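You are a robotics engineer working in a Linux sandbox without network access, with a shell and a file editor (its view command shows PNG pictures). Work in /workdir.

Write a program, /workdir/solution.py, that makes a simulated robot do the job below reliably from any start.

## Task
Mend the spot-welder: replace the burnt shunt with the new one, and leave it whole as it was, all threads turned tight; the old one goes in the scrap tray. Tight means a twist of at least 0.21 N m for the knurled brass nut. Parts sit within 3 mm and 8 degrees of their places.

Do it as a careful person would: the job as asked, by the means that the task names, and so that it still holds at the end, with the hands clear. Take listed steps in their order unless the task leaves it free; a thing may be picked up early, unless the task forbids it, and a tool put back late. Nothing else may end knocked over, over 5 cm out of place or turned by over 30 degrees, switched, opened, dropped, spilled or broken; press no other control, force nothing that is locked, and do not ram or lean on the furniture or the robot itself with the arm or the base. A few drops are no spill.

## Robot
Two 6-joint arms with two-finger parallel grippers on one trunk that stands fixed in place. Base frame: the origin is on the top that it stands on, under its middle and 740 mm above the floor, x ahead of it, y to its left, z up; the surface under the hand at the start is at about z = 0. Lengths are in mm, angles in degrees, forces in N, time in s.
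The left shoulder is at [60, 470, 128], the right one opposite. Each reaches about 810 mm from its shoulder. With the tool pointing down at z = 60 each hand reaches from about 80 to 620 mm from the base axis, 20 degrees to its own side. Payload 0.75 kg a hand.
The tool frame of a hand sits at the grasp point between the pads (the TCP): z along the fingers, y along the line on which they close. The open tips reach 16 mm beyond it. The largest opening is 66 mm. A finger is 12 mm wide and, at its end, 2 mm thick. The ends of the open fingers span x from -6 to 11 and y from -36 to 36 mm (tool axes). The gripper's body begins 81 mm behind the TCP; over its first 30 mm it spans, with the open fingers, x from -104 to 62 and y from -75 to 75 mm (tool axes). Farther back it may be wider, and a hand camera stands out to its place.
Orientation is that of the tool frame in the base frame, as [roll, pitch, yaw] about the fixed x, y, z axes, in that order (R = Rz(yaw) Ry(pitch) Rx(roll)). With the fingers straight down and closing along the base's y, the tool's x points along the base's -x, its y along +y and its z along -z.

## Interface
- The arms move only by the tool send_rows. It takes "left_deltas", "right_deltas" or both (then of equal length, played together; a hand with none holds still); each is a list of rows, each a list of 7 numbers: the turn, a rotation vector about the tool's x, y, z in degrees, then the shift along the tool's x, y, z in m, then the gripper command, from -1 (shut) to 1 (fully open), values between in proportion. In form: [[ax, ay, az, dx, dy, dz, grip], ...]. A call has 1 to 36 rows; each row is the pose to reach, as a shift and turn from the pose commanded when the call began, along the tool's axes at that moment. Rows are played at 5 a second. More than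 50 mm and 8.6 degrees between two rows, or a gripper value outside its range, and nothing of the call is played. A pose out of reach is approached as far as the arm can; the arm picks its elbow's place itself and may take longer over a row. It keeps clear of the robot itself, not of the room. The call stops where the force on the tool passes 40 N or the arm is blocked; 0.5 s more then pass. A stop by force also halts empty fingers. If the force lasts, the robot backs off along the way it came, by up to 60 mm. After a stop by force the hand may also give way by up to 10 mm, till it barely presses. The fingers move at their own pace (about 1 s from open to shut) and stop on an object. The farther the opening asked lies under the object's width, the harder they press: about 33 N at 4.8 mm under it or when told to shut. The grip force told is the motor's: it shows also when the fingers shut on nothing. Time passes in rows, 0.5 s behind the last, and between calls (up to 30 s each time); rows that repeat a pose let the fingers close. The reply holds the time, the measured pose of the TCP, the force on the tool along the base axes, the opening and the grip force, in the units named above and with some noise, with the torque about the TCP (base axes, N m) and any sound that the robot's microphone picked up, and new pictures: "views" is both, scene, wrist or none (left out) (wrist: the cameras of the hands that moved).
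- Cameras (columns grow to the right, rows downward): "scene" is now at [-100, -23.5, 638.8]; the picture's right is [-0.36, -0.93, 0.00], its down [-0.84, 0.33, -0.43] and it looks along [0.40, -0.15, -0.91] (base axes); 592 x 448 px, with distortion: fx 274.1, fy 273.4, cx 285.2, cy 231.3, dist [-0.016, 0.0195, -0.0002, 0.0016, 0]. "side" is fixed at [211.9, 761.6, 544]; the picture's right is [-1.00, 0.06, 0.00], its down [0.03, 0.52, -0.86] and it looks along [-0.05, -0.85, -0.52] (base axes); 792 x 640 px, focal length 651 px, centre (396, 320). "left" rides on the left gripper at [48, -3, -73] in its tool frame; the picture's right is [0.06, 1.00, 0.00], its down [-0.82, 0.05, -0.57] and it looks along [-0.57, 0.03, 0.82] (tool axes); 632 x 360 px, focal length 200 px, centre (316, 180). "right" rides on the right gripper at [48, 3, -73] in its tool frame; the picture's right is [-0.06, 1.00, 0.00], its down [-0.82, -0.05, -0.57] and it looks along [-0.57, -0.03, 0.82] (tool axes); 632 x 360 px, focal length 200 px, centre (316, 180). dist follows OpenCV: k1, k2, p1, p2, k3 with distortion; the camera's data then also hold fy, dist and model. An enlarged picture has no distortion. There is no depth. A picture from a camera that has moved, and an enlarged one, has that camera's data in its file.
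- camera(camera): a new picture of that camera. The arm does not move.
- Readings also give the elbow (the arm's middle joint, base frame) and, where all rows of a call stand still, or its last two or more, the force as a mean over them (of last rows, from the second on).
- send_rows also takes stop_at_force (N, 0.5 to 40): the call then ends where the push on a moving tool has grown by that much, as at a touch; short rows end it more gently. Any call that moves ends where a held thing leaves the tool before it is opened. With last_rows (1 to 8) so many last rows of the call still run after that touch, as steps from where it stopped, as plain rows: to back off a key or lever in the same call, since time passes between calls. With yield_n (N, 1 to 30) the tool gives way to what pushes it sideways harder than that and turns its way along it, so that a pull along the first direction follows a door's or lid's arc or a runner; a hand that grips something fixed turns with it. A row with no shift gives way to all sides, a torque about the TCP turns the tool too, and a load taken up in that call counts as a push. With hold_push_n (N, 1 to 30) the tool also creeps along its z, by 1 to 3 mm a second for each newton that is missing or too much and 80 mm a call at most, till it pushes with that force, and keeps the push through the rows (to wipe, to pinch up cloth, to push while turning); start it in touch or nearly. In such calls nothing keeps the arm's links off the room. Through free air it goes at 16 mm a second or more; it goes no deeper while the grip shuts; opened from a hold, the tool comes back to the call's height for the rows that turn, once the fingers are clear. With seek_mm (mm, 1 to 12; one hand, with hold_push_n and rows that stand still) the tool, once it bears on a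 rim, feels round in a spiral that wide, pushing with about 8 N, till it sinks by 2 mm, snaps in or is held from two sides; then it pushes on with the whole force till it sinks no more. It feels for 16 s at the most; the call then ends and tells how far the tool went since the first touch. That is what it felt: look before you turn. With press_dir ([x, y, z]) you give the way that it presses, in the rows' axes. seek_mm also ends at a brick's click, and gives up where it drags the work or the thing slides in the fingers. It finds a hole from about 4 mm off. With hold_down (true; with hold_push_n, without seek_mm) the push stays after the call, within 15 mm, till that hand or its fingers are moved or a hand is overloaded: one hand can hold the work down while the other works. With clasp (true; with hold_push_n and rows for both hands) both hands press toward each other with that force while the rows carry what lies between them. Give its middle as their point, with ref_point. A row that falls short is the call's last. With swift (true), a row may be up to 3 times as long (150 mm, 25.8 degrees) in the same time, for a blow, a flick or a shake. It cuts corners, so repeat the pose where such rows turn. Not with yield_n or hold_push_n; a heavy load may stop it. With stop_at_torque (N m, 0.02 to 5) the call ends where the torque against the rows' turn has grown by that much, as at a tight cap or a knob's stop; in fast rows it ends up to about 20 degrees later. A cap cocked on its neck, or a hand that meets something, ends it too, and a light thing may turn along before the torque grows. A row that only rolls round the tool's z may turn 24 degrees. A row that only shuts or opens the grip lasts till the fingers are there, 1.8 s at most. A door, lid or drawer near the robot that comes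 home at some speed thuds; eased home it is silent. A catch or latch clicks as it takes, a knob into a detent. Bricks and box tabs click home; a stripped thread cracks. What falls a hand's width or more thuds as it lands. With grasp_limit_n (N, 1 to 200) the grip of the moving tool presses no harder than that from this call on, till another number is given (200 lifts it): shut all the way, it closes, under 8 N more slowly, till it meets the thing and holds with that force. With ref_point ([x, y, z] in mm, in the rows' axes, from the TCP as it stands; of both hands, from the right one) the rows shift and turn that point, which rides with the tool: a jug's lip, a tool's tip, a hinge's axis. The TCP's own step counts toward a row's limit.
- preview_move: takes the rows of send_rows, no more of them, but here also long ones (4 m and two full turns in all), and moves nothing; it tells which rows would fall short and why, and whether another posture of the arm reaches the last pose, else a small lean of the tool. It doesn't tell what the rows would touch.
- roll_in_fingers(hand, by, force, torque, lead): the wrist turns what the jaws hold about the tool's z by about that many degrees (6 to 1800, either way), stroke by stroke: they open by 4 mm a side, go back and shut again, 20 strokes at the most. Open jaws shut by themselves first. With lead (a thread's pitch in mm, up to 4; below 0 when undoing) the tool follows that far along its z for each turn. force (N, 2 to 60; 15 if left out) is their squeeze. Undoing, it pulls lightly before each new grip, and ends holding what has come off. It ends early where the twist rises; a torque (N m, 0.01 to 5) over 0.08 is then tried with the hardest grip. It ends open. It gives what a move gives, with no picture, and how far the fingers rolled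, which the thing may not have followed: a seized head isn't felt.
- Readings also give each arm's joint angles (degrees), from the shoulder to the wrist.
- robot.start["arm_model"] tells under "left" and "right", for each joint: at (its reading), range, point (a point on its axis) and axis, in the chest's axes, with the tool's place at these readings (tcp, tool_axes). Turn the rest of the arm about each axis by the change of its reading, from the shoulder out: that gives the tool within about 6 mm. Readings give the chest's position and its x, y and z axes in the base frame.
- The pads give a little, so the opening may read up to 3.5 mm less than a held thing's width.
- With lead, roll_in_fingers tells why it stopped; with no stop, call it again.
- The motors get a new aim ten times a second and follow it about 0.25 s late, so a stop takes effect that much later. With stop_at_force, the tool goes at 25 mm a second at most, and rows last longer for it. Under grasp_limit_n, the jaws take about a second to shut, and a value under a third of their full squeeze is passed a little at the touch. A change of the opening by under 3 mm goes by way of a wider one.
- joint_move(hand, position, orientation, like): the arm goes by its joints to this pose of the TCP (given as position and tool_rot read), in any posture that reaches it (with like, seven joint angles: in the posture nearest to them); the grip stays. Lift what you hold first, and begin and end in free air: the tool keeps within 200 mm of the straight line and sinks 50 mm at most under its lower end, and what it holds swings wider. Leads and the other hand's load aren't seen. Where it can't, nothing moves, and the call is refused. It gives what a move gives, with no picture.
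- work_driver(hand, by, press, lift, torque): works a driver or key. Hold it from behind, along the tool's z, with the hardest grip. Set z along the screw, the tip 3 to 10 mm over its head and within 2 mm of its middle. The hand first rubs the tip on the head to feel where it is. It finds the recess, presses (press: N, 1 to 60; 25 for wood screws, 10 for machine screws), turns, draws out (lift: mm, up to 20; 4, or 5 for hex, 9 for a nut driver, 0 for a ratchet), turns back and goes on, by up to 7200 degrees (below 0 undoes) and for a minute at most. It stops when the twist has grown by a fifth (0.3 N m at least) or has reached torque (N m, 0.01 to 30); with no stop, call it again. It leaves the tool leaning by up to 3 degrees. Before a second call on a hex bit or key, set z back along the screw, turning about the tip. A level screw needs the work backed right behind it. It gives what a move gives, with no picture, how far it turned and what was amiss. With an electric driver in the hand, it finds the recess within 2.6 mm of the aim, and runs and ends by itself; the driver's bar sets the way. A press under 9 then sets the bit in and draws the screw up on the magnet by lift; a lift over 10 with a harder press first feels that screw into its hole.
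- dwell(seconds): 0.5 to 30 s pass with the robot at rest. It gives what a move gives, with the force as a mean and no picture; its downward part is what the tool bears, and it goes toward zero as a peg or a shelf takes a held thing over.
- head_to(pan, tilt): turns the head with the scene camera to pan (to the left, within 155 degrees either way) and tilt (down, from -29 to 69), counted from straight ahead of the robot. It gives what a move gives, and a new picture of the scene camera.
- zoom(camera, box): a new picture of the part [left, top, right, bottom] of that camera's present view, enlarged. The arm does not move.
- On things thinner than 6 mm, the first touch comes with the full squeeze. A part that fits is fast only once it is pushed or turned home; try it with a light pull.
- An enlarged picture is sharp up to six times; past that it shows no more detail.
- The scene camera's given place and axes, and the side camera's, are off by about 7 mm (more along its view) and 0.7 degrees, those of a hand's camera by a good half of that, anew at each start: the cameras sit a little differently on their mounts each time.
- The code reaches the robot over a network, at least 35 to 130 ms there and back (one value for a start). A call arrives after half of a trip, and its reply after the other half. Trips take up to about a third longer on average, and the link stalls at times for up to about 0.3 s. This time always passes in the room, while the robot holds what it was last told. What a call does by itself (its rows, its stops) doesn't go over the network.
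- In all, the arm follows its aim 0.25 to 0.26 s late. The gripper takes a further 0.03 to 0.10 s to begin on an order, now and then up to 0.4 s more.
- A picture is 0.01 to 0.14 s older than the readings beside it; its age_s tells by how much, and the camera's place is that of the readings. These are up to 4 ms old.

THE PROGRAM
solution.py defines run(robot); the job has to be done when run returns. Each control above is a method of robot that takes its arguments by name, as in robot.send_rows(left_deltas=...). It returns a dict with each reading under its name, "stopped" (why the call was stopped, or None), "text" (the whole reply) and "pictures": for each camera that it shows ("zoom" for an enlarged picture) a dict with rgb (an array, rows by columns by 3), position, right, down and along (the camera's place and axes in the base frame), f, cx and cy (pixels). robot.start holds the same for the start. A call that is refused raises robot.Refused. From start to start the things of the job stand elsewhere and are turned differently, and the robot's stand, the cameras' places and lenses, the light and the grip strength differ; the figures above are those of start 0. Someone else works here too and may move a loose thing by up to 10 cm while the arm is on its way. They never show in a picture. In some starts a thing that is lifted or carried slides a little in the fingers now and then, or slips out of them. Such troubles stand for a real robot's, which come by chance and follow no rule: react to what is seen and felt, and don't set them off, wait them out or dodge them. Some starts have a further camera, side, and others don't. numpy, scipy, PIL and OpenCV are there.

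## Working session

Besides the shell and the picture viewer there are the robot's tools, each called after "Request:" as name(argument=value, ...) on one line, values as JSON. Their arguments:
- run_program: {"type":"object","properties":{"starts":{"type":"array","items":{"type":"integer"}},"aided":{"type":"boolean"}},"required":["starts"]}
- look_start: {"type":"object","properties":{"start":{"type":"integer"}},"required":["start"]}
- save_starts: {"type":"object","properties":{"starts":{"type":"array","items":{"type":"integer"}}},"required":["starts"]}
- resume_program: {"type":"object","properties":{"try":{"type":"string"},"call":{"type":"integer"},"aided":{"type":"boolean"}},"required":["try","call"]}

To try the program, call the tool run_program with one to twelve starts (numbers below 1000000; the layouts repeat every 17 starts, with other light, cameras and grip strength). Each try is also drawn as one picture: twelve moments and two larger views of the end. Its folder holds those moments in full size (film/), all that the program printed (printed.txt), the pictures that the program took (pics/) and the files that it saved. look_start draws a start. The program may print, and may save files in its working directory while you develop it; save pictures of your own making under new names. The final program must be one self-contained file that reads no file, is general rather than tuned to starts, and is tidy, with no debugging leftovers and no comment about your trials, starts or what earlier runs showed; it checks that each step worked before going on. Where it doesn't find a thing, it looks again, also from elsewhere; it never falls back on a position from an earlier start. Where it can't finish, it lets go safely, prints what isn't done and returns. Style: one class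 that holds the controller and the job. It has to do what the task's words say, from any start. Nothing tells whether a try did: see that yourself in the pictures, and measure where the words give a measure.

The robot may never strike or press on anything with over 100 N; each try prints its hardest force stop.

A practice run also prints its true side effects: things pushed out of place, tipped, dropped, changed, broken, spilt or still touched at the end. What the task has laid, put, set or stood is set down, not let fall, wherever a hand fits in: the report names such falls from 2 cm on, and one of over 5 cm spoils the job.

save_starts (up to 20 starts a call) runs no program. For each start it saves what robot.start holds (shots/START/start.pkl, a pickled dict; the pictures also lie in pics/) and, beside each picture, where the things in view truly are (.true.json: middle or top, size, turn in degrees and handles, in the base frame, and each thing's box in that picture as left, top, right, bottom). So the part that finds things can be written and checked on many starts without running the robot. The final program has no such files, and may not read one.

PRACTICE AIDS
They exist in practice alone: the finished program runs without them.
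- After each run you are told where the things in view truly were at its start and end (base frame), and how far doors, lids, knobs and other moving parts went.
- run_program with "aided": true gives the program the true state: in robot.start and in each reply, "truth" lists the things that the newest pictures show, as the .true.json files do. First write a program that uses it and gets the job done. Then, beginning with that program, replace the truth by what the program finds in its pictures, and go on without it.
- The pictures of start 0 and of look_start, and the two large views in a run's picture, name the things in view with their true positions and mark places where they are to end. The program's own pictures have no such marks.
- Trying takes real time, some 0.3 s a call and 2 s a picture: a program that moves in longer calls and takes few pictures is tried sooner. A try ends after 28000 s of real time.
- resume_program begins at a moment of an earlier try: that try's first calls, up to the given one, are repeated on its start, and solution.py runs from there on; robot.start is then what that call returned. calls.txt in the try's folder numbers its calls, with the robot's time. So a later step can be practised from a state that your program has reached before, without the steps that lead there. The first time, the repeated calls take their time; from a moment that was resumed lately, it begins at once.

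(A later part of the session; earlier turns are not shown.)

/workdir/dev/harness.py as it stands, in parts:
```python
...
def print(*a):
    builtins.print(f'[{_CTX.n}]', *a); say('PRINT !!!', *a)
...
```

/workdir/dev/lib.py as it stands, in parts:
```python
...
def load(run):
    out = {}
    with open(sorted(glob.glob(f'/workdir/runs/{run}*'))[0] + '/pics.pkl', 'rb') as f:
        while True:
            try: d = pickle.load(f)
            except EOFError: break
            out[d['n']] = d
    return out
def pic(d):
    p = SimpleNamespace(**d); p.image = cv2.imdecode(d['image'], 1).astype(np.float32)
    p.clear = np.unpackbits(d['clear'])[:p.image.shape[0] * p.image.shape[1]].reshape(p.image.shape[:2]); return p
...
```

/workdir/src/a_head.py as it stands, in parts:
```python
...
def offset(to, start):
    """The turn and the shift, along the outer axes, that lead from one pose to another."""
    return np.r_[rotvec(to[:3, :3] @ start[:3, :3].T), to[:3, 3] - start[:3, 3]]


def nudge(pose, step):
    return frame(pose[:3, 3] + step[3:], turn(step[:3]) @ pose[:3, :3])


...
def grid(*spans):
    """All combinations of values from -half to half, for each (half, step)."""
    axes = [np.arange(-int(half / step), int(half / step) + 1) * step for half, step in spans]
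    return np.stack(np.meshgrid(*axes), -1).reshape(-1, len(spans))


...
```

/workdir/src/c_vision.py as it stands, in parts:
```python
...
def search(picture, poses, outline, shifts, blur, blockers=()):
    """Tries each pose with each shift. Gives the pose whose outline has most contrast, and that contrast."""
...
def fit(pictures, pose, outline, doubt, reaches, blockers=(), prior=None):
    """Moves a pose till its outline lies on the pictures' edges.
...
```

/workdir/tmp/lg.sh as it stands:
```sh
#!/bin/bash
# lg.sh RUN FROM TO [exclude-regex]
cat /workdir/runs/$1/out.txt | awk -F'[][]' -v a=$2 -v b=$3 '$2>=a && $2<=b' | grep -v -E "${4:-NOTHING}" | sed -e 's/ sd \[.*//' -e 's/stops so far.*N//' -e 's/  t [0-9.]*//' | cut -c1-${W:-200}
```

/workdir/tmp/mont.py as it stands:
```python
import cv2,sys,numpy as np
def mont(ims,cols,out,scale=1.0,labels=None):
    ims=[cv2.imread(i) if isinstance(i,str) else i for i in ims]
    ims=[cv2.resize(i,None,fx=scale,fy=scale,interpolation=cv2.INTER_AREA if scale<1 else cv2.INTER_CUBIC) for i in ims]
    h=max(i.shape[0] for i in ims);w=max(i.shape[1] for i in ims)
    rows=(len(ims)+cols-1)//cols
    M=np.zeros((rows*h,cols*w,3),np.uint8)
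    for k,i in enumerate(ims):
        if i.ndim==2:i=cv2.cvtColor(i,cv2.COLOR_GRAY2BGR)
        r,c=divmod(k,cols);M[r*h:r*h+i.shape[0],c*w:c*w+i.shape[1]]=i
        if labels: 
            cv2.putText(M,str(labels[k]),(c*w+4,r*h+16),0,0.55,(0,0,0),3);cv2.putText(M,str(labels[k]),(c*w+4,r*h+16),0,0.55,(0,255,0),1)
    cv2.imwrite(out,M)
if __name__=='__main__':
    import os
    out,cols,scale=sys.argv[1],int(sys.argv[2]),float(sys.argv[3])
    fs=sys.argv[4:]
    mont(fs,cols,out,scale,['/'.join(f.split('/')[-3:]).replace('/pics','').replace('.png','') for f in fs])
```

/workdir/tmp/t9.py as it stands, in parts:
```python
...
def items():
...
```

Request:
run_program(starts=[106,108,111,112,113,116], aided=true)

```text
start 106: the program ran to its end; ended at 1169 s after 702 calls; force stops 0; side effects: none; picture: runs/024_start106/film.png
truly, at the start (base frame, mm): new shunt middle [318.0, 439.0, 26.0], turned 50.0 degrees; pressure collar middle [163.0, 105.0, 74.0], turned -90.0 degrees; pressure collar middle [163.0, -25.0, 74.0], turned -90.0 degrees; knurled brass nut middle [163.0, 105.0, 88.0], turned -90.0 degrees; knurled brass nut middle [163.0, -25.0, 88.0], turned -90.0 degrees; burnt shunt middle [163.0, 40.0, 88.0], turned -90.0 degrees; scrap tray top [203.0, -315.0, 4.0], turned -90.0 degrees; mug middle [488.0, -430.0, 48.0], turned 50.0 degrees; leaflet middle [470.0, -4.0, 133.0], turned -83.0 degrees; scrap tray middle [203.0, -315.0, 15.0], turned -90.0 degrees; dust mask middle [488.0, 510.0, 32.0], turned -70.0 degrees
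truly, at the end (base frame, mm): new shunt middle [163.0, 39.0, 88.0], turned 90.0 degrees; pressure collar middle [163.0, 104.0, 73.0], turned -32.0 degrees; pressure collar middle [164.0, -24.0, 73.0], turned -119.0 degrees; knurled brass nut middle [163.0, 105.0, 87.0], turned -56.0 degrees; knurled brass nut middle [163.0, -25.0, 87.0], turned 44.0 degrees; burnt shunt middle [208.0, -313.0, 30.0], turned 0.0 degrees; scrap tray top [203.0, -315.0, 4.0], turned -90.0 degrees; mug middle [488.0, -430.0, 48.0], turned 50.0 degrees; dust mask middle [488.0, 510.0, 32.0], turned -70.0 degrees; scrap tray middle [203.0, -315.0, 15.0], turned -90.0 degrees
[300] Starting the step over, as something is in the way of the burnt shunt.
[698] The welder is mended; the left nut took 0.36 N m, the right nut took 0.38 N m

start 108: the program ran to its end; ended at 1290 s after 703 calls; force stops 0; side effects: gun nut0 on the floor; picture: runs/024_start108/film.png
truly, at the start (base frame, mm): new shunt middle [278.0, 365.0, 26.0], turned -34.0 degrees; pressure collar middle [213.0, 105.0, 74.0], turned -90.0 degrees; pressure collar middle [213.0, -25.0, 74.0], turned -90.0 degrees; knurled brass nut middle [213.0, 105.0, 88.0], turned -90.0 degrees; knurled brass nut middle [213.0, -25.0, 88.0], turned -90.0 degrees; burnt shunt middle [213.0, 40.0, 88.0], turned -90.0 degrees; scrap tray top [253.0, -315.0, 4.0], turned -90.0 degrees; leaflet middle [538.0, -57.0, 133.0], turned -80.0 degrees; scrap tray middle [253.0, -315.0, 15.0], turned -90.0 degrees
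truly, at the end (base frame, mm): new shunt middle [213.0, 40.0, 88.0], turned 90.0 degrees; pressure collar middle [214.0, 105.0, 74.0], turned -33.0 degrees; pressure collar middle [213.0, -24.0, 73.0], turned -149.0 degrees; knurled brass nut middle [-698.0, -1020.0, -725.0], turned 71.0 degrees; knurled brass nut middle [213.0, -25.0, 87.0], turned 23.0 degrees; burnt shunt middle [254.0, -314.0, 30.0], turned 0.0 degrees; scrap tray top [253.0, -315.0, 4.0], turned -90.0 degrees; scrap tray middle [253.0, -315.0, 15.0], turned -90.0 degrees; mug middle [538.0, -430.0, 48.0], turned 50.0 degrees
[344] Starting the step over, as the new shunt slipped from the fingers.
[631] Starting the step over, as the left nut is not where it was.
[659] Starting the step over, as the left nut slipped from the fingers.
[699] Giving up, as row 1 steps farther than a row can; nothing moved. Not done: screw on the left nut.

start 111: the program ran to its end; ended at 1245 s after 714 calls; force stops 0; side effects: none; picture: runs/024_start111/film.png
truly, at the start (base frame, mm): new shunt middle [101.0, 249.0, 26.0], turned -121.0 degrees; pressure collar middle [263.0, 55.0, 74.0], turned -90.0 degrees; pressure collar middle [263.0, -75.0, 74.0], turned -90.0 degrees; knurled brass nut middle [263.0, 55.0, 88.0], turned -90.0 degrees; knurled brass nut middle [263.0, -75.0, 88.0], turned -90.0 degrees; burnt shunt middle [263.0, -10.0, 88.0], turned -90.0 degrees; scrap tray top [303.0, -365.0, 4.0], turned -90.0 degrees; scrap tray middle [303.0, -365.0, 15.0], turned -90.0 degrees; leaflet middle [570.0, -118.0, 133.0], turned -88.0 degrees
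truly, at the end (base frame, mm): new shunt middle [264.0, -10.0, 88.0], turned -90.0 degrees; pressure collar middle [263.0, 55.0, 73.0], turned -25.0 degrees; pressure collar middle [264.0, -74.0, 73.0], turned -30.0 degrees; knurled brass nut middle [263.0, 55.0, 87.0], turned -62.0 degrees; knurled brass nut middle [263.0, -75.0, 87.0], turned 87.0 degrees; burnt shunt middle [304.0, -364.0, 30.0], turned 0.0 degrees; scrap tray top [303.0, -365.0, 4.0], turned -90.0 degrees; scrap tray middle [303.0, -365.0, 15.0], turned -90.0 degrees; mug middle [588.0, -480.0, 48.0], turned 50.0 degrees; dust mask middle [588.0, 460.0, 32.0], turned -70.0 degrees
[210] Starting the step over, as the right collar slipped from the fingers.
[710] The welder is mended; the left nut took 0.42 N m, the right nut took 0.37 N m

start 112: the program ran to its end; ended at 1264 s after 753 calls; force stops 0; side effects: none; picture: runs/024_start112/film.png
truly, at the start (base frame, mm): new shunt middle [379.0, 302.0, 26.0], turned 26.0 degrees; pressure collar middle [263.0, 55.0, 74.0], turned -90.0 degrees; pressure collar middle [263.0, -75.0, 74.0], turned -90.0 degrees; knurled brass nut middle [263.0, 55.0, 88.0], turned -90.0 degrees; knurled brass nut middle [263.0, -75.0, 88.0], turned -90.0 degrees; burnt shunt middle [263.0, -10.0, 88.0], turned -90.0 degrees; scrap tray top [303.0, -365.0, 4.0], turned -90.0 degrees; leaflet middle [552.0, -15.0, 133.0], turned -85.0 degrees; scrap tray middle [303.0, -365.0, 15.0], turned -90.0 degrees
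truly, at the end (base frame, mm): new shunt middle [263.0, -11.0, 88.0], turned 90.0 degrees; pressure collar middle [263.0, 54.0, 73.0], turned 30.0 degrees; pressure collar middle [264.0, -75.0, 73.0], turned -147.0 degrees; knurled brass nut middle [263.0, 55.0, 87.0], turned -66.0 degrees; knurled brass nut middle [263.0, -75.0, 87.0], turned 81.0 degrees; burnt shunt middle [304.0, -364.0, 30.0], turned 0.0 degrees; scrap tray top [303.0, -365.0, 4.0], turned -90.0 degrees; scrap tray middle [303.0, -365.0, 15.0], turned -90.0 degrees; mug middle [588.0, -480.0, 48.0], turned 50.0 degrees; dust mask middle [588.0, 460.0, 32.0], turned -70.0 degrees
[256] Starting the step over, as the left collar slipped from the fingers.
[286] Starting the step over, as the left collar slipped from the fingers.
[749] The welder is mended; the left nut took 0.35 N m, the right nut took 0.35 N m

start 113: the program ran to its end; ended at 1265 s after 723 calls; force stops 0; side effects: none; picture: runs/024_start113/film.png
truly, at the start (base frame, mm): new shunt middle [329.0, 432.0, 26.0], turned -135.0 degrees; pressure collar middle [213.0, 105.0, 74.0], turned -90.0 degrees; pressure collar middle [213.0, -25.0, 74.0], turned -90.0 degrees; knurled brass nut middle [213.0, 105.0, 88.0], turned -90.0 degrees; knurled brass nut middle [213.0, -25.0, 88.0], turned -90.0 degrees; burnt shunt middle [213.0, 40.0, 88.0], turned -90.0 degrees; scrap tray top [253.0, -315.0, 4.0], turned -90.0 degrees; leaflet middle [539.0, -3.0, 133.0], turned -92.0 degrees; scrap tray middle [253.0, -315.0, 15.0], turned -90.0 degrees; dust mask middle [538.0, 510.0, 32.0], turned -70.0 degrees
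truly, at the end (base frame, mm): new shunt middle [213.0, 40.0, 88.0], turned -90.0 degrees; pressure collar middle [214.0, 105.0, 73.0], turned -32.0 degrees; pressure collar middle [213.0, -24.0, 73.0], turned -40.0 degrees; knurled brass nut middle [213.0, 105.0, 87.0], turned -61.0 degrees; knurled brass nut middle [213.0, -25.0, 87.0], turned 70.0 degrees; burnt shunt middle [252.0, -314.0, 30.0], turned 0.0 degrees; scrap tray top [253.0, -315.0, 4.0], turned -90.0 degrees; scrap tray middle [253.0, -315.0, 15.0], turned -90.0 degrees; mug middle [538.0, -430.0, 48.0], turned 50.0 degrees; dust mask middle [538.0, 510.0, 32.0], turned -70.0 degrees
[217] Starting the step over, as the right collar slipped from the fingers.
[719] The welder is mended; the left nut took 0.35 N m, the right nut took 0.34 N m

start 116: the program ran to its end; ended at 408 s after 249 calls; force stops 0; side effects: none; picture: runs/024_start116/film.png
truly, at the start (base frame, mm): new shunt middle [232.0, 431.0, 26.0], turned 88.0 degrees; pressure collar middle [213.0, 105.0, 74.0], turned -90.0 degrees; pressure collar middle [213.0, -25.0, 74.0], turned -90.0 degrees; knurled brass nut middle [213.0, 105.0, 88.0], turned -90.0 degrees; knurled brass nut middle [213.0, -25.0, 88.0], turned -90.0 degrees; burnt shunt middle [213.0, 40.0, 88.0], turned -90.0 degrees; scrap tray top [253.0, -315.0, 4.0], turned -90.0 degrees; leaflet middle [581.0, 11.0, 133.0], turned -88.0 degrees; scrap tray middle [253.0, -315.0, 15.0], turned -90.0 degrees
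truly, at the end (base frame, mm): new shunt middle [232.0, 431.0, 26.0], turned 88.0 degrees; pressure collar middle [213.0, 105.0, 74.0], turned -90.0 degrees; pressure collar middle [213.0, -25.0, 74.0], turned -90.0 degrees; knurled brass nut middle [95.0, 187.0, 9.0], turned -76.0 degrees; knurled brass nut middle [213.0, -25.0, 88.0], turned -90.0 degrees; burnt shunt middle [213.0, 40.0, 88.0], turned -90.0 degrees; scrap tray top [253.0, -315.0, 4.0], turned -90.0 degrees; scrap tray middle [253.0, -315.0, 15.0], turned -90.0 degrees; dust mask middle [538.0, 510.0, 32.0], turned -70.0 degrees
[121] Starting the step over, as the right nut is not on its stud.
[164] Starting the step over, as the right nut is not to be seen.
[203] Starting the step over, as the right nut is not where it was.
[245] Giving up, as row 1 steps farther than a row can; nothing moved. Not done: lay aside the right nut, lay aside the right collar, lay aside the left collar, scrap the burnt shunt, put on the new shunt, put on the left collar, put on the right collar, screw on the right nut, screw on the left nut.
```

```bash
cd /workdir; W=220 tmp/lg.sh 024_start116 108 125; echo ...; W=220 tmp/lg.sh 024_start116 236 247; grep -E "sight|calibrate" runs/024_start116/out.txt | head -24 | cut -c1-130
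```

```text
[108] fit 42 check_hold share 0.80 78 moved [-0. -0.35 0. 0.06 0.04 0.07]
[108] fit 43 check_hold share 0.79 77 moved [ 0.03 -0.44 0.01 0.1 0.05 0.05]
[108] === check_hold left None [-2.36 0.07 24.77] [ 0.11 4.83 -0. ]
[109] L relax<set_grip [-122. 148.8 24.4] z [ 5.4 -0.3] F [0.1, -0.7, 0.9] Tz -0.06 w 28.2 33.2 q6 92.2 
[110] L set_grip<let_go [-122.2 148.8 24.4] z [ 5.4 -0.2] F [0.2, -0.1, -1.9] Tz -0.06 w 40.3 0.2 q6 92.2 
[110] === set_down left None
[110] === see_through lay_aside left nut None [-117.26 148.73 -0.04] 0.5 tilt 0
[110] >>> see_through lay_aside right nut
[111] L glide<travel [-122.3 147.9 150.2] z [ 5.1 -0.8] F [0.1, -0.3, -4.1] Tz 0.06 w 40.3 0.1 q6 88.4 
[112] L swing<travel [ 76.4 459.2 233.3] z [-1.6 -0.8] F [0.4, -1.0, -2.6] Tz 0.11 w 40.3 0.0 q6 -8.4 
[114] R swing<travel [ 2.2 -67.7 151.5] z [0.1 0.1] F [-2.3, -8.2, -1.5] Tz 0.04 w 66.0 0.0 q6 68.1 
[115] R relax<set_grip [ 2.1 -67.5 151.4] z [0.1 0.1] F [-0.1, -1.8, 0.3] Tz -0.01 w 66.0 0.1 q6 68.2 
[116] R set_grip<nut_height [ 3.7 -68. 151.6] z [ 0.6 -0.1] F [-0.5, -3.1, 0.3] Tz 0.08 w 42.0 0.0 q6 68.3 
[117] fit 44 sight share 0.16 59 moved [ 0.12 0.14 -0.01 -0.38 -0.1 -0.29]
[117] fit 45 sight share 0.55 196 moved [-0.2 -0.12 0.18 -4.34 -0.72 3.2 ]
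[118] R glide<settle [ -0.3 -63.5 125.6] z [ 0.4 -0.4] F [0.7, 0.3, 2.0] Tz 0.1 w 42.0 0.1 q6 68.6 
[120] fit 46 sight share 0.54 187 moved [-0.04 0.38 0.08 -1.02 0.06 0.62]
[120] fit 47 sight share 0.51 237 moved [-0.38 0.75 0.05 -0.26 0.79 0.15]
[120] !!! sight right False
[121] fit 48 look_on_stud share 0.26 32 moved [ 0.04 -0.02 0. -0.19 -1.05 7.8 ]
[121] !!! look_on_stud right nut False [ 0. -65. 79.] 0.5 tilt 0
[121] PRINT !!! Starting the step over, as the right nut is not on its stud.
[121] >>> find right nut
[124] R glide<travel [ -1.4 -65.6 147.2] z [ 0.3 -0.5] F [-0.1, 1.0, -3.7] Tz 0.06 w 42.0 0.0 q6 69.0 
[125] R swing<travel [ 69.6 -538. 235.1] z [-0.5 1.6] F [4.8, 0.8, 1.3] Tz -0.04 w 42.0 0.1 q6 -4.1 
...
[236] fit 109 sight share 0.15 43 moved [ 0.01 0.03 -0.04 -0.13 0.04 -0.09]
[236] fit 110 sight share 0.15 43 moved [-0.61 0.44 1.92 -2.48 4.79 -1.42]
[236] !!! sight right False
[237] fit 111 recognise share 0.56 90 moved [0. 0. 0. 0. 0. 0.]
[237] merits 36 t89 [-117 -537 0] 22 t76 [ -93 -542 21] 22 t103 [ -76 -550 22] 22 t89 [-117 -541 12]
[237] !!! recognise right nut False [-122.94 161.86 16.18] -104.5 tilt 0
[237] !!! examine right nut False [-122.94 161.86 16.18] -104.5 tilt 0
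[237] !!! examine right nut False [-122.94 161.86 16.18] -104.5 tilt 0
[238] R glide<travel [ -78.5 -578.4 139.9] z [1.5 6.4] F [0.7, 1.4, -3.6] Tz -0.07 w 66.0 0.1 q6 -89.7 
[239] R swing<travel [-116.9 -591.1 144.5] z [2.1 4.3] F [2.0, -0.9, 0.9] Tz -0.06 w 66.0 0.1 q6 -108.5  right hand out of reach, approached as far as the arm can: row 4 (row 4: the arm would meet the robot's body; short
[240] R relax<set_grip [ -82.7 -577.1 136.4] z [3.2 8.8] F [-2.6, 1.5, -2.2] Tz 0.05 w 66.0 0.0 q6 -101.0 
[241] R set_grip<examine [ -81.8 -577.2 137. ] z [3.3 8.9] F [-3.6, 0.3, -2.2] Tz 0.05 w 66.0 0.1 q6 -100.9 
[242] fit 112 sight share 0.12 52 moved [ 0.02 0.06 -0.02 -0.21 0.01 -0.25]
[242] fit 113 sight share 0.17 71 moved [-1.34 -0.64 0.36 -4.59 -6.74 -0.78]
[242] !!! sight right False
[243] fit 114 recognise share 0.24 37 moved [0. 0. 0. 0. 0. 0.]
[243] merits 26 t89 [-138 -555 0] 22 t106 [-142 -560 5] 22 t93 [-134 -545 23] 21 t90 [-136 -555 0]
[243] !!! recognise right nut False [-122.94 161.86 16.18] -104.5 tilt 0
[243] !!! examine right nut False [-122.94 161.86 16.18] -104.5 tilt 0
[243] !!! examine right nut False [-122.94 161.86 16.18] -104.5 tilt 0
[243] !!! examine right nut False [-122.94 161.86 16.18] -104.5 tilt 0
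[244] R glide<travel [ -46.1 -566.5 149.1] z [ 5.5 12.3] F [-2.1, -0.1, -3.4] Tz 0.05 w 66.0 0.1 q6 -96.1 
[245] R swing<travel [-184.9 -432.1 161.8] z [0. 3.5] F [1.6, 1.3, 2.3] Tz 0.02 w 66.0 0.1 q6 59.2  right hand out of reach, approached as far as the arm can: row 15 (row 15: the arm would meet the robot's body; short by
[245] PRINT !!! Giving up, as row 1 steps farther than a row can; nothing moved. Not done: lay aside the right nut, lay aside the right collar, lay aside the left collar, scrap the burnt shunt, put on the new shunt, put 
[9] R swing<calibrate  t 22.8 [ -69.9 -204.3 198.5] z [ 0.1 -0.3] F [-0.3, -4.9, -3.0] Tz 0.08 w 66.0 0.1 q6 75.3 
[10] fit 4 calibrate_mount share 1.00 97 moved [ 0.13 0.42 -0.13 -0.27 -0.25 0.2 ] sd [0.21 0.2 0.05 0.07 0.05 0.1 ]
[11] fit 5 sight share 0.94 180 moved [ 0.26 -0.01 -1.13 27.36 -0.95 -23.64] sd [1. 2.07 0.32 1.67 1.08 3.61]
[11] fit 6 sight share 0.99 175 moved [ 0.36 -1.05 0.92 4.27 0.72 -5.43] sd [0.92 1.74 0.29 1.29 0.93 2.8 ]
[11] fit 7 sight share 0.95 182 moved [ 0.1 -0.72 0.04 0.63 -0.28 -1.34] sd [1.02 2.04 0.32 1.59 1.05 3.45]
[12] R swing<calibrate  t 26.7 [ -33.9 -123.2 201. ] z [0.7 0. ] F [-2.6, -6.2, -2.5] Tz -0.06 w 66.0 0.2 q6 70.6 
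[13] fit 8 sight share 0.71 252 moved [ 2.17 2.32 0.66 -13. 8.48 9.83] sd [0.27 0.3 0.06 0.16 0.29 0.51]
[13] fit 9 sight share 0.71 252 moved [ 2.16 2.34 0.65 -1.01 0.46 9.84] sd [0.27 0.3 0.06 0.16 0.28 0.51]
[13] fit 10 sight share 0.71 251 moved [ 0.02 0.03 0. -0.02 0.01 0.09] sd [0.27 0.3 0.06 0.16 0.29 0.5 ]
[14] R swing<calibrate  t 29.8 [ -49.7 -157.8 186.8] z [ 0.4 -0.4] F [2.4, 6.3, 0.8] Tz -0.04 w 66.0 0.0 q6 49.6 
[15] fit 11 sight share 0.39 107 moved [ 0.06 0.15 -0.2 -1.43 0.04 -0.76] sd [0.22 0.25 0.14 0.37 0.49 0.42]
[15] fit 12 sight share 0.50 132 moved [-0.14 -0.05 0.5 -1.82 5.29 0.1 ] sd [0.39 0.85 0.16 0.6 0.75 1.62]
[15] !!! sight right False
[16] R swing<calibrate  t 32.1 [ -3.4 -66.6 170.2] z [ 0.5 -0. ] F [-4.2, -8.9, -1.8] Tz -0.09 w 66.0 0.0 q6 34.0 
[17] fit 13 sight share 0.39 116 moved [ 0.04 0.47 0.04 -1.89 -0.52 -0.91] sd [0.25 0.23 0.18 0.23 0.4 0.39]
[17] fit 14 sight share 0.53 156 moved [-0.15 1.31 -0.04 -1.03 -1.61 1.98] sd [0.36 0.37 0.14 0.17 0.3 0.58]
[17] !!! sight right False
[18] R swing<calibrate  t 35.2 [ -67.4 -198.8 198.3] z [ 0.3 -0.1] F [2.1, 6.0, 1.5] Tz 0.04 w 66.0 0.1 q6 69.2 
[19] fit 15 sight share 0.24 54 moved [ 0.4 0.09 -0.73 -1.06 -0.13 -0.57] sd [0.25 0.28 0.14 0.39 0.47 0.46]
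[19] fit 16 sight share 0.76 204 moved [-0.71 0.57 1.03 -4.05 -4.59 -1.33] sd [0.77 0.57 0.2 0.39 0.73 1.24]
[20] R swing<calibrate  t 37.4 [ -31.4 -122.5 201.3] z [ 0.5 -0.3] F [-2.5, -5.9, -1.5] Tz -0.01 w 66.0 0.1 q6 69.4 
[21] fit 17 sight share 0.71 254 moved [ 0.45 0.35 0.13 0.38 -0.26 -0.64] sd [0.21 0.21 0.06 0.14 0.26 0.41]
[21] fit 18 sight share 0.71 255 moved [-0.37 0.27 -0.03 0.22 -0.24 -1.51] sd [0.38 0.31 0.07 0.2 0.34 0.76]
[25] L swing<calibrate  t 50.5 [-68.8 200.4 203. ] z [ 0.6 -0.8] F [0.4, 0.3, 2.3] Tz -0.02 w 66.0 0.0 q6 72.9 
```

```bash
cd /workdir && head -20 runs/024_start116/out.txt | grep -v truth | cut -c1-170; grep -E "fit .* sight" runs/024_start116/out.txt | sed -n 15,40p | awk '{printf "%s:%s ", $3, $6}'; python3 tmp/mont.py tmp/m.jpg 2 1.2 runs/024_start116/fit003_0* runs/024_start116/fit003_1* runs/024_start116/fit010_0* runs/024_start116/fit014_0* runs/024_start116/fit047_0* runs/024_start116/fit048_0*
```

```text
[1] L swing<travel  t 5.2 [280.7 499.3 238. ] z [ 0. -0.9] F [3.4, -0.6, 2.8] Tz 0.07 w 66.0 0.1 q6 -8.2 
[2] R swing<travel  t 11.7 [ 280.2 -499.7 236.7] z [-0.4 1. ] F [4.2, 0.1, 2.7] Tz -0.04 w 66.0 0.1 q6 -8.8 
[4] fit 1 find_welder share 0.72 514 moved [-0.02 1.14 0.85 3.72 4.82 -6.43] sd [0.31 0.38 0.19 0.63 0.3 1.01]
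[6] fit 2 find_welder share 0.66 563 moved [-0.15 -0.24 -0.34 -1.54 0.19 1.53] sd [0.06 0.08 0.04 0.12 0.06 0.19]
[8] fit 3 look_at share 0.73 138 moved [ 0. -0. -0.07 1.75 1.33 -0. ] sd [0.09 0.1 0.1 0.21 0.1 0.1 ]
[8] === look_at scrap tray True [ 45.64 -355.39 -0. ] 90.4 tilt 0
[8] === spot scrap tray True [ 45.64 -355.39 -0. ] 90.4 tilt 0
[9] R swing<calibrate  t 22.8 [ -69.9 -204.3 198.5] z [ 0.1 -0.3] F [-0.3, -4.9, -3.0] Tz 0.08 w 66.0 0.1 q6 75.3 
[10] fit 4 calibrate_mount share 1.00 97 moved [ 0.13 0.42 -0.13 -0.27 -0.25 0.2 ] sd [0.21 0.2 0.05 0.07 0.05 0.1 ]
[11] fit 5 sight share 0.94 180 moved [ 0.26 -0.01 -1.13 27.36 -0.95 -23.64] sd [1. 2.07 0.32 1.67 1.08 3.61]
[11] fit 6 sight share 0.99 175 moved [ 0.36 -1.05 0.92 4.27 0.72 -5.43] sd [0.92 1.74 0.29 1.29 0.93 2.8 ]
[11] fit 7 sight share 0.95 182 moved [ 0.1 -0.72 0.04 0.63 -0.28 -1.34] sd [1.02 2.04 0.32 1.59 1.05 3.45]
[12] R swing<calibrate  t 26.7 [ -33.9 -123.2 201. ] z [0.7 0. ] F [-2.6, -6.2, -2.5] Tz -0.06 w 66.0 0.2 q6 70.6 
21:0.79 22:0.79 23:0.79 24:0.77 25:0.77 26:0.77 27:0.79 28:0.79 29:0.79 30:0.79 31:0.81 32:0.81 33:0.80 34:0.77 38:0.85 39:0.95 44:0.16 45:0.55 46:0.54 47:0.51 54:0.54 55:0.96 61:0.65 62:0.97 68:0.30 69:0.94 [ WARN:0@0.010] global loadsave.cpp:275 findDecoder imread_('runs/024_start116/fit003_1*'): can't open/read file: check file path/integrity
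Traceback (most recent call last):
  File "/workdir/tmp/mont.py", line 18, in <module>
    mont(fs,cols,out,scale,['/'.join(f.split('/')[-3:]).replace('/pics','').replace('.png','') for f in fs])
    ~~~~^^^^^^^^^^^^^^^^^^^^^^^^^^^^^^^^^^^^^^^^^^^^^^^^^^^^^^^^^^^^^^^^^^^^^^^^^^^^^^^^^^^^^^^^^^^^^^^^^^^^
  File "/workdir/tmp/mont.py", line 4, in mont
    ims=[cv2.resize(i,None,fx=scale,fy=scale,interpolation=cv2.INTER_AREA if scale<1 else cv2.INTER_CUBIC) for i in ims]
         ~~~~~~~~~~^^^^^^^^^^^^^^^^^^^^^^^^^^^^^^^^^^^^^^^^^^^^^^^^^^^^^^^^^^^^^^^^^^^^^^^^^^^^^^^^^^^^^^^
cv2.error: OpenCV(4.12.0) /io/opencv/modules/imgproc/src/resize.cpp:4208: error: (-215:Assertion failed) !ssize.empty() in function 'resize'
```

View /workdir/tmp/m.jpg

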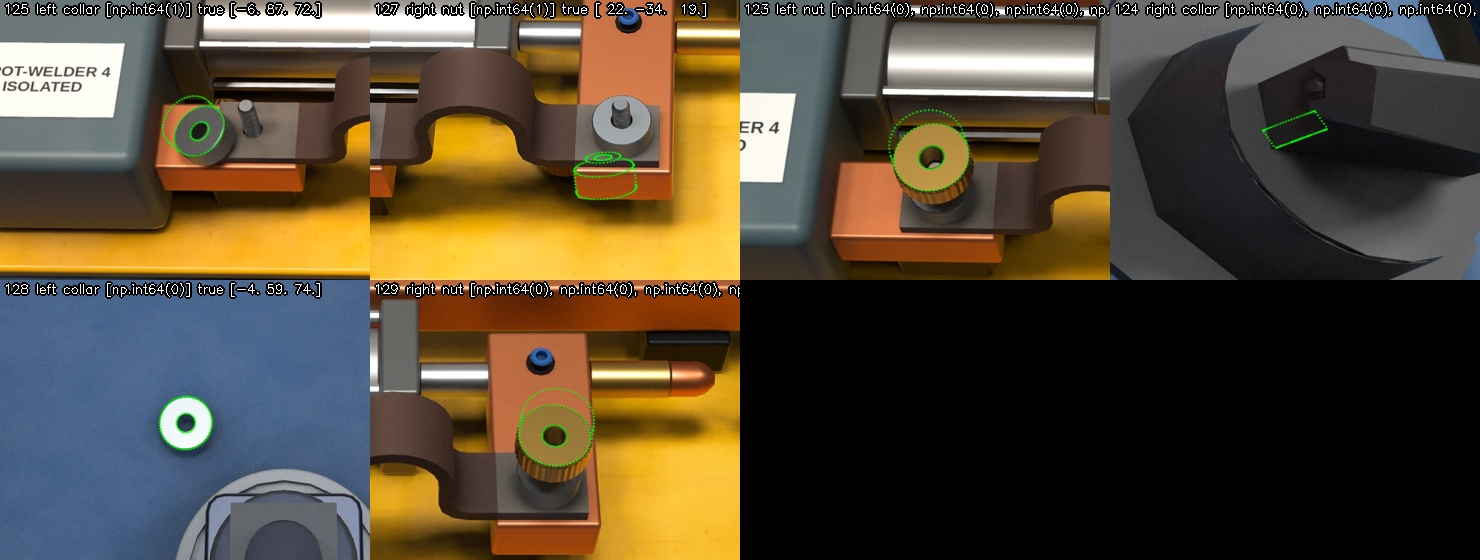

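```bash
cd /workdir && python3 tmp/mont.py tmp/m.jpg 2 1.2 runs/024_start116/fit007_0* runs/024_start116/fit010_0* runs/024_start116/fit014_0* runs/024_start116/fit055_0*; python3 tmp/sm.py 024_start116 121 235 'merits|look_on_stud|sight'
```

```text
[121] fit 48 look_on_stud share 0 32 moved [ 0 -0 0 -0 -1 7 ] sd [0 0 0 0 0 0]
[121] !!! look_on_stud right nut False [ 0 -65 79] 0 tilt 0
[121] RETRY the right nut is not on its stud.
[121] >>> find right nut | knurled brass nut [95.0, 187.0, 9.0] yaw -76.0 tilt 0 [0.0, 17.0]
[128] !!! look_at right nut False [ 0 -65 79] 0 tilt 0 #49 0.24 23
[129] !!! look_at right nut False [ 0 -65 79] 0 tilt 0 #50 0.18 23
[130] !!! look_at right nut False [ 0 -65 79] 0 tilt 0 #51 0.25 25
[131] !!! look_at right nut False [ 0 -65 79] 0 tilt 0 #52 0.10 13
[132] !!! look_at right nut False [ 0 -65 79] 0 tilt 0 #53 0.20 26
[134] fit 54 sight share 0.54 70 moved [ 0.12 -0. -0.2 -0.67 0.55 -0.14] sd [0.29 0.3 0.14 0.42 0.29 0.5 ]
[134] fit 55 sight share 0.96 136 moved [ -1.23 -1.9 0.59 -1.35 -0.79 -10.96] sd [2.96 3.38 0.38 1.03 0.4 8. ]
[136] !!! look_at right nut False [ 0 -65 79] 0 tilt 0 #56 0.25 17
[137] !!! look_at right nut False [ 0 -65 79] 0 tilt 0 #57 0.31 32
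[138] !!! look_at right nut False [ 0 -65 79] 0 tilt 0 #58 0.25 37
[139] !!! look_at right nut False [ 0 -65 79] 0 tilt 0 #59 0.31 35
[140] !!! look_at right nut False [ 0 -65 79] 0 tilt 0 #60 0.13 19
[142] fit 61 sight share 0.65 69 moved [-0.03 -0.03 -0.02 0.11 0.05 0.07] sd [0.28 0.3 0.19 0.34 0.49 0.48]
[142] fit 62 sight share 0.97 91 moved [ 1.21 -2.4 0.32 -0.67 4.59 3.56] sd [1.87 0.94 0.78 2.23 1.57 5.37]
[144] !!! look_at right nut False [ 0 -65 79] 0 tilt 0 #63 0.14 14
[145] !!! look_at right nut False [ 0 -65 79] 0 tilt 0 #64 0.21 27
[146] !!! look_at right nut False [ 0 -65 79] 0 tilt 0 #65 0.17 22
[147] !!! look_at right nut False [ 0 -65 79] 0 tilt 0 #66 0.23 30
[148] !!! look_at right nut False [ 0 -65 79] 0 tilt 0 #67 0.26 19
[150] fit 68 sight share 0.30 78 moved [ 0.03 0.02 -0.16 -0.58 -0.2 0.1 ] sd [0.28 0.3 0.1 0.21 0.41 0.49]
[150] fit 69 sight share 0.94 239 moved [ 0.49 -4.49 -0.07 2.3 -5.07 15.2 ] sd [0.2 0.33 0.09 0.18 0.19 0.57]
[152] !!! look_at right nut False [ 0 -65 79] 0 tilt 0 #70 0.66 92
[153] !!! look_at right nut False [ 0 -65 79] 0 tilt 0 #71 0.13 15
[154] !!! look_at right nut False [ 0 -65 79] 0 tilt 0 #72 0.18 21
[155] !!! look_at right nut False [ 0 -65 79] 0 tilt 0 #73 0.13 19
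[156] !!! look_at right nut False [ 0 -65 79] 0 tilt 0 #74 0.12 17
[158] fit 75 sight share 0.41 149 moved [ 0.28 0.14 -0.53 0.59 0.07 0.23] sd [0.28 0.27 0.11 0.23 0.49 0.47]
[158] fit 76 sight share 0.45 169 moved [ 1.31 1.4 0.35 0.97 8.01 -4.84] sd [0.68 0.33 0.23 0.52 1.91 1.23]
[158] !!! sight right False
[160] !!! look_at right nut False [ 0 -65 79] 0 tilt 0 #77 0.35 45
[161] !!! look_at right nut False [ 0 -65 79] 0 tilt 0 #78 0.25 13
[162] !!! look_at right nut False [ 0 -65 79] 0 tilt 0 #79 0.06 3
[163] !!! look_at right nut False [ 0 -65 79] 0 tilt 0 #80 0.28 35
[164] !!! look_at right nut False [ 0 -65 79] 0 tilt 0 #81 0.24 5
[164] RETRY the right nut is not to be seen.
[164] >>> find right nut | sameTraceback (most recent call last):
  File "/workdir/tmp/sm.py", line 8, in <module>
    if ' merits ' in l: mer = 'm' + re.search(r'\((\d+),', l).group(1)
                                    ^^^^^^^^^^^^^^^^^^^^^^^^^^^^^^^
AttributeError: 'NoneType' object has no attribute 'group'
```

View /workdir/tmp/m.jpg

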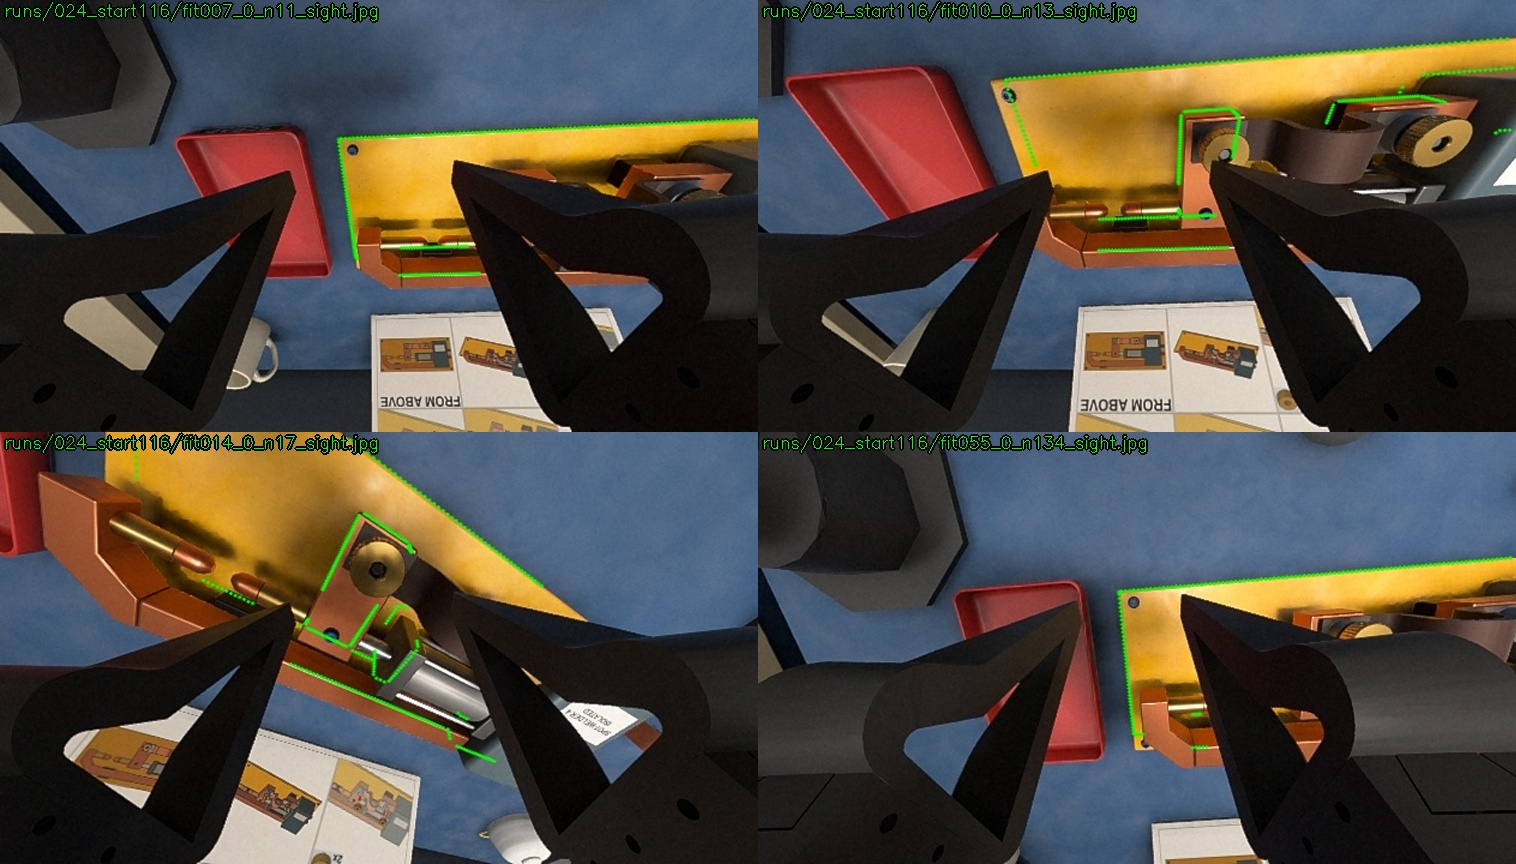

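```bash
cd /workdir && sed -i "s/re.search(r'\\\\((\\\\d+),', l).group(1)/' '.join(l.split()[2:4])/" tmp/sm.py && grep -n "merits" tmp/sm.py | head -2; ls -d runs/*/pics.pkl | wc -l; cat > tmp/t16.py <<'EOF'
exec(open('/workdir/dev/lib.py').read())
import os
out = []; seen = set()
for f in sorted(glob.glob('/workdir/runs/*/pics.pkl'))[::-1]:
    run = f.split('/')[-2]; s = run.split('start')[1]
    if s in seen or int(run[:3]) < 12: continue
    D = []
    with open(f, 'rb') as g:
        while len(D) < 40:
            try: D.append(pickle.load(g))
            except EOFError: break
    got = False
    for arm in ('left', 'right'):
        P = [d for d in D if d.get('arm') == arm and d.get('target', 1) is None][:4]
        if len(P) == 4 and 'blockers' in P[0]:
            for d in P: d.pop('truth', None)
            out.append((run, arm, P)); got = True
    if got: seen.add(s)
print(len(out), sorted(seen))
pickle.dump(out, open('/workdir/tmp/calib.pkl', 'wb'))
EOF
python3 tmp/t16.py; cat > tmp/t17.py <<'EOF'
exec(open('/workdir/dev/lib.py').read())
out = []
for run, arm, P in pickle.load(open('tmp/calib.pkl', 'rb')):
    row = []
    for i, d in enumerate(P):
        p = pic(d); W = p.welder; camera = p.pose
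        swings = [nudge(camera, np.r_[0, 0, yaw, 0, 0, 0]) @ inv(camera) @ W for yaw in range(-8, 9, 2)]
        starts = [W] + ([search(p, swings, welder_outline, grid((44, 4), (44, 4), (10, 10)), 5)[0]] if i == 0 else [])
        f = max((fit([p], s, welder_outline, [4] * 3 + [20] * 3, (20, 14, 10, 7, 5, 3, 3)[3 * (i > 1):], p.blockers) for s in starts), key=lambda f: f.count)
        true = W @ inv(f.pose) @ camera
        row.append((true, f.share, f.count))
    e = offset(row[0][0], P[0]['pose'])
    print(run, arm[0], *['%.2f/%d' % r[1:] for r in row], e.round())
    out.append(row)
pickle.dump(out, open('tmp/calib_true.pkl', 'wb'))
EOF
time python3 tmp/t17.py > tmp/o0.txt; sed -e 's/start//' -e 's/\. / /g' -e 's/  */ /g' tmp/o0.txt | sort -k2,2 -s | awk 'NR%2==1'
```

```text
8:    if ' merits ' in l: mer = 'm' + ' '.join(l.split()[2:4])
18:    elif re.search(pat, l): print(l[:170], *([fit] if 'merits' in l else []))
61
60 ['1', '102', '103', '104', '105', '106', '107', '108', '109', '110', '111', '112', '113', '114', '115', '116', '120', '121', '122', '123', '124', '125', '126', '127', '128', '129', '130', '131', '4', '8']
024_116 l 0.80/314 0.77/311 0.79/304 0.79/303 [-1 4 2 -6 -5 8.]
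024_112 l 0.86/267 0.79/313 0.84/304 0.77/289 [-1 2 -2 -8 8 5.]
024_108 l 0.87/327 0.81/323 0.82/298 0.77/298 [-0 5 2 6 1 9.]
023_129 l 0.86/305 0.79/343 0.82/300 0.78/299 [-2 2 -2 -6 7 4.]
023_124 l 0.80/287 0.80/318 0.81/304 0.80/287 [-1 2 -0 7 2 6.]
022_103 l 0.86/307 0.78/312 0.82/306 0.82/304 [ 2 -1 2 17 -1 3.]
022_1 l 0.81/319 0.77/338 0.82/296 0.79/315 [ 2 0 1 6 -7 5.]
021_130 l 0.82/322 0.76/302 0.80/301 0.77/283 [-0 3 4 6 -4 4.]
021_126 l 0.84/311 0.81/332 0.78/290 0.79/298 [-2 4 -2 15 8 7.]
021_122 l 0.84/307 0.76/305 0.79/300 0.80/298 [-1 3 -1 15 12 5.]
021_120 l 0.76/284 0.77/309 0.80/313 0.79/295 [ 2 -0 1 18 3 3.]
018_114 l 0.90/293 0.75/296 0.84/310 0.77/283 [ 1 2 -1 6 9 4.]
018_109 l 0.82/288 0.75/303 0.80/286 0.79/297 [-2 4 -2 -0 0 7.]
017_105 l 0.82/268 0.77/336 0.81/291 0.77/297 [-1 3 -0 -6 5 5.]
016_8 l 0.80/309 0.79/348 0.81/291 0.78/300 [-1 -0 -3 -2 2 2.]
024_116 r 0.94/180 0.71/251 0.61/156 0.53/156 [ -0 0 1 -23 -0 25.]
024_112 r 0.88/255 0.89/333 0.89/249 0.74/227 [-0 -1 1 -7 9 5.]
024_108 r 0.98/229 0.91/330 0.90/240 0.75/226 [0 0 1 1 1 9.]
023_129 r 0.81/242 0.89/332 0.85/249 0.71/226 [-1 -1 1 -4 11 6.]
023_124 r 0.92/250 0.90/337 0.88/254 0.78/235 [-1 3 -2 8 4 11.]
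022_103 r 0.87/269 0.91/325 0.88/252 0.73/231 [ 0 -3 2 10 -2 -1.]
022_1 r 0.80/244 0.90/338 0.88/273 0.71/243 [-1 -2 1 -5 1 8.]
021_130 r 0.98/186 0.90/330 0.89/250 0.67/202 [ 1 2 0 -0 -3 3.]
021_126 r 0.93/250 0.90/329 0.86/248 0.65/210 [ 0 -1 -4 14 3 -0.]
021_122 r 0.86/277 0.87/311 0.86/240 0.68/207 [ 2 -2 1 6 7 -0.]
021_120 r 0.77/243 0.81/301 0.84/231 0.76/232 [-0 -1 0 9 6 2.]
018_114 r 0.98/222 0.89/312 0.89/233 0.74/226 [1 2 0 8 2 8.]
018_109 r 0.83/238 0.90/330 0.88/255 0.68/213 [ 1 -1 -3 -0 -9 -1.]
017_105 r 0.87/227 0.89/327 0.83/245 0.64/208 [ 2 -3 2 -19 1 -5.]
016_8 r 0.91/210 0.89/332 0.87/241 0.66/206 [-0 -4 2 -1 9 2.]
real	0m56.193s
user	0m54.959s
sys	0m3.441s
```

```bash
cd /workdir && cat > tmp/t18.py <<'EOF'
exec(open('/workdir/dev/lib.py').read())
import time, collections
C = pickle.load(open('tmp/calib.pkl', 'rb')); T = pickle.load(open('tmp/calib_true.pkl', 'rb'))
rng = np.random.default_rng(1); view = int(sys.argv[1])
def old(p):
    camera, W = p.pose, p.welder
    swings = [nudge(camera, np.r_[0, 0, yaw, 0, 0, 0]) @ inv(camera) @ W for yaw in range(-8, 9, 2)]
    return [W, search(p, swings, welder_outline, grid((44, 4), (44, 4), (10, 10)), 5)[0]]
def new(p):
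    camera, W = p.pose, p.welder; starts = [W]
    for roll, pitch in grid((3, 3), (4, 4)):
        swings = [nudge(camera, (roll, pitch, yaw, 0, 0, 0)) @ inv(camera) @ W for yaw in range(-6, 7, 3)]
        starts.append(search(p, swings, welder_outline, grid((36, 4), (28, 4), (8, 8)), 5, p.blockers)[0])
    return starts
res = collections.defaultdict(list)
for (run, arm, P), row in zip(C, T):
    if run == '024_start116' and arm == 'right': continue
    p = pic(P[view]); true = row[view][0]
    for k in range(2):
        p.pose = nudge(true, -(rng.normal(size=6) * (2.2, 3.3, 2.8, 12, 9, 4) + (0, 0, 0, 3, 2, 5)))
        for f in (old, new):
            t0 = time.time()
            r = max((fit([p], s, welder_outline, [4] * 3 + [20] * 3, (20, 14, 10, 7, 5, 3)[2 * (f is new):], p.blockers) for s in f(p)), key=lambda f: f.count)
            r = fit([p], r.pose, welder_outline, [4] * 3 + [20] * 3, (4, 3, 3), p.blockers)
            e = offset(p.welder @ inv(r.pose) @ p.pose, true)
            res[f.__name__, arm].append((norm(e[3:]), r.share, time.time() - t0))
for k, v in res.items():
    v = np.array(v); print(view, k, len(v), 'wrong', [(int(a), round(float(b), 2)) for a, b, _ in v[v[:, 0] > 4]], 't %.1f' % v[:, 2].mean())
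EOF
time (OMP_NUM_THREADS=1 python3 tmp/t18.py 1 & OMP_NUM_THREADS=1 python3 tmp/t18.py 2; wait)
```

```text
2 ('old', 'left') 60 wrong [] t 0.8
2 ('new', 'left') 60 wrong [] t 2.0
2 ('old', 'right') 58 wrong [(29, 0.39)] t 0.8
2 ('new', 'right') 58 wrong [] t 2.1
1 ('old', 'left') 60 wrong [] t 0.8
1 ('new', 'left') 60 wrong [] t 2.2
1 ('old', 'right') 58 wrong [(6, 0.86), (6, 0.78), (5, 0.75), (5, 0.91), (5, 0.89)] t 0.8
1 ('new', 'right') 58 wrong [(6, 0.87), (6, 0.78), (5, 0.75), (5, 0.91), (5, 0.89)] t 2.1
real	5m51.558s
user	10m49.467s
sys	0m29.718s
```

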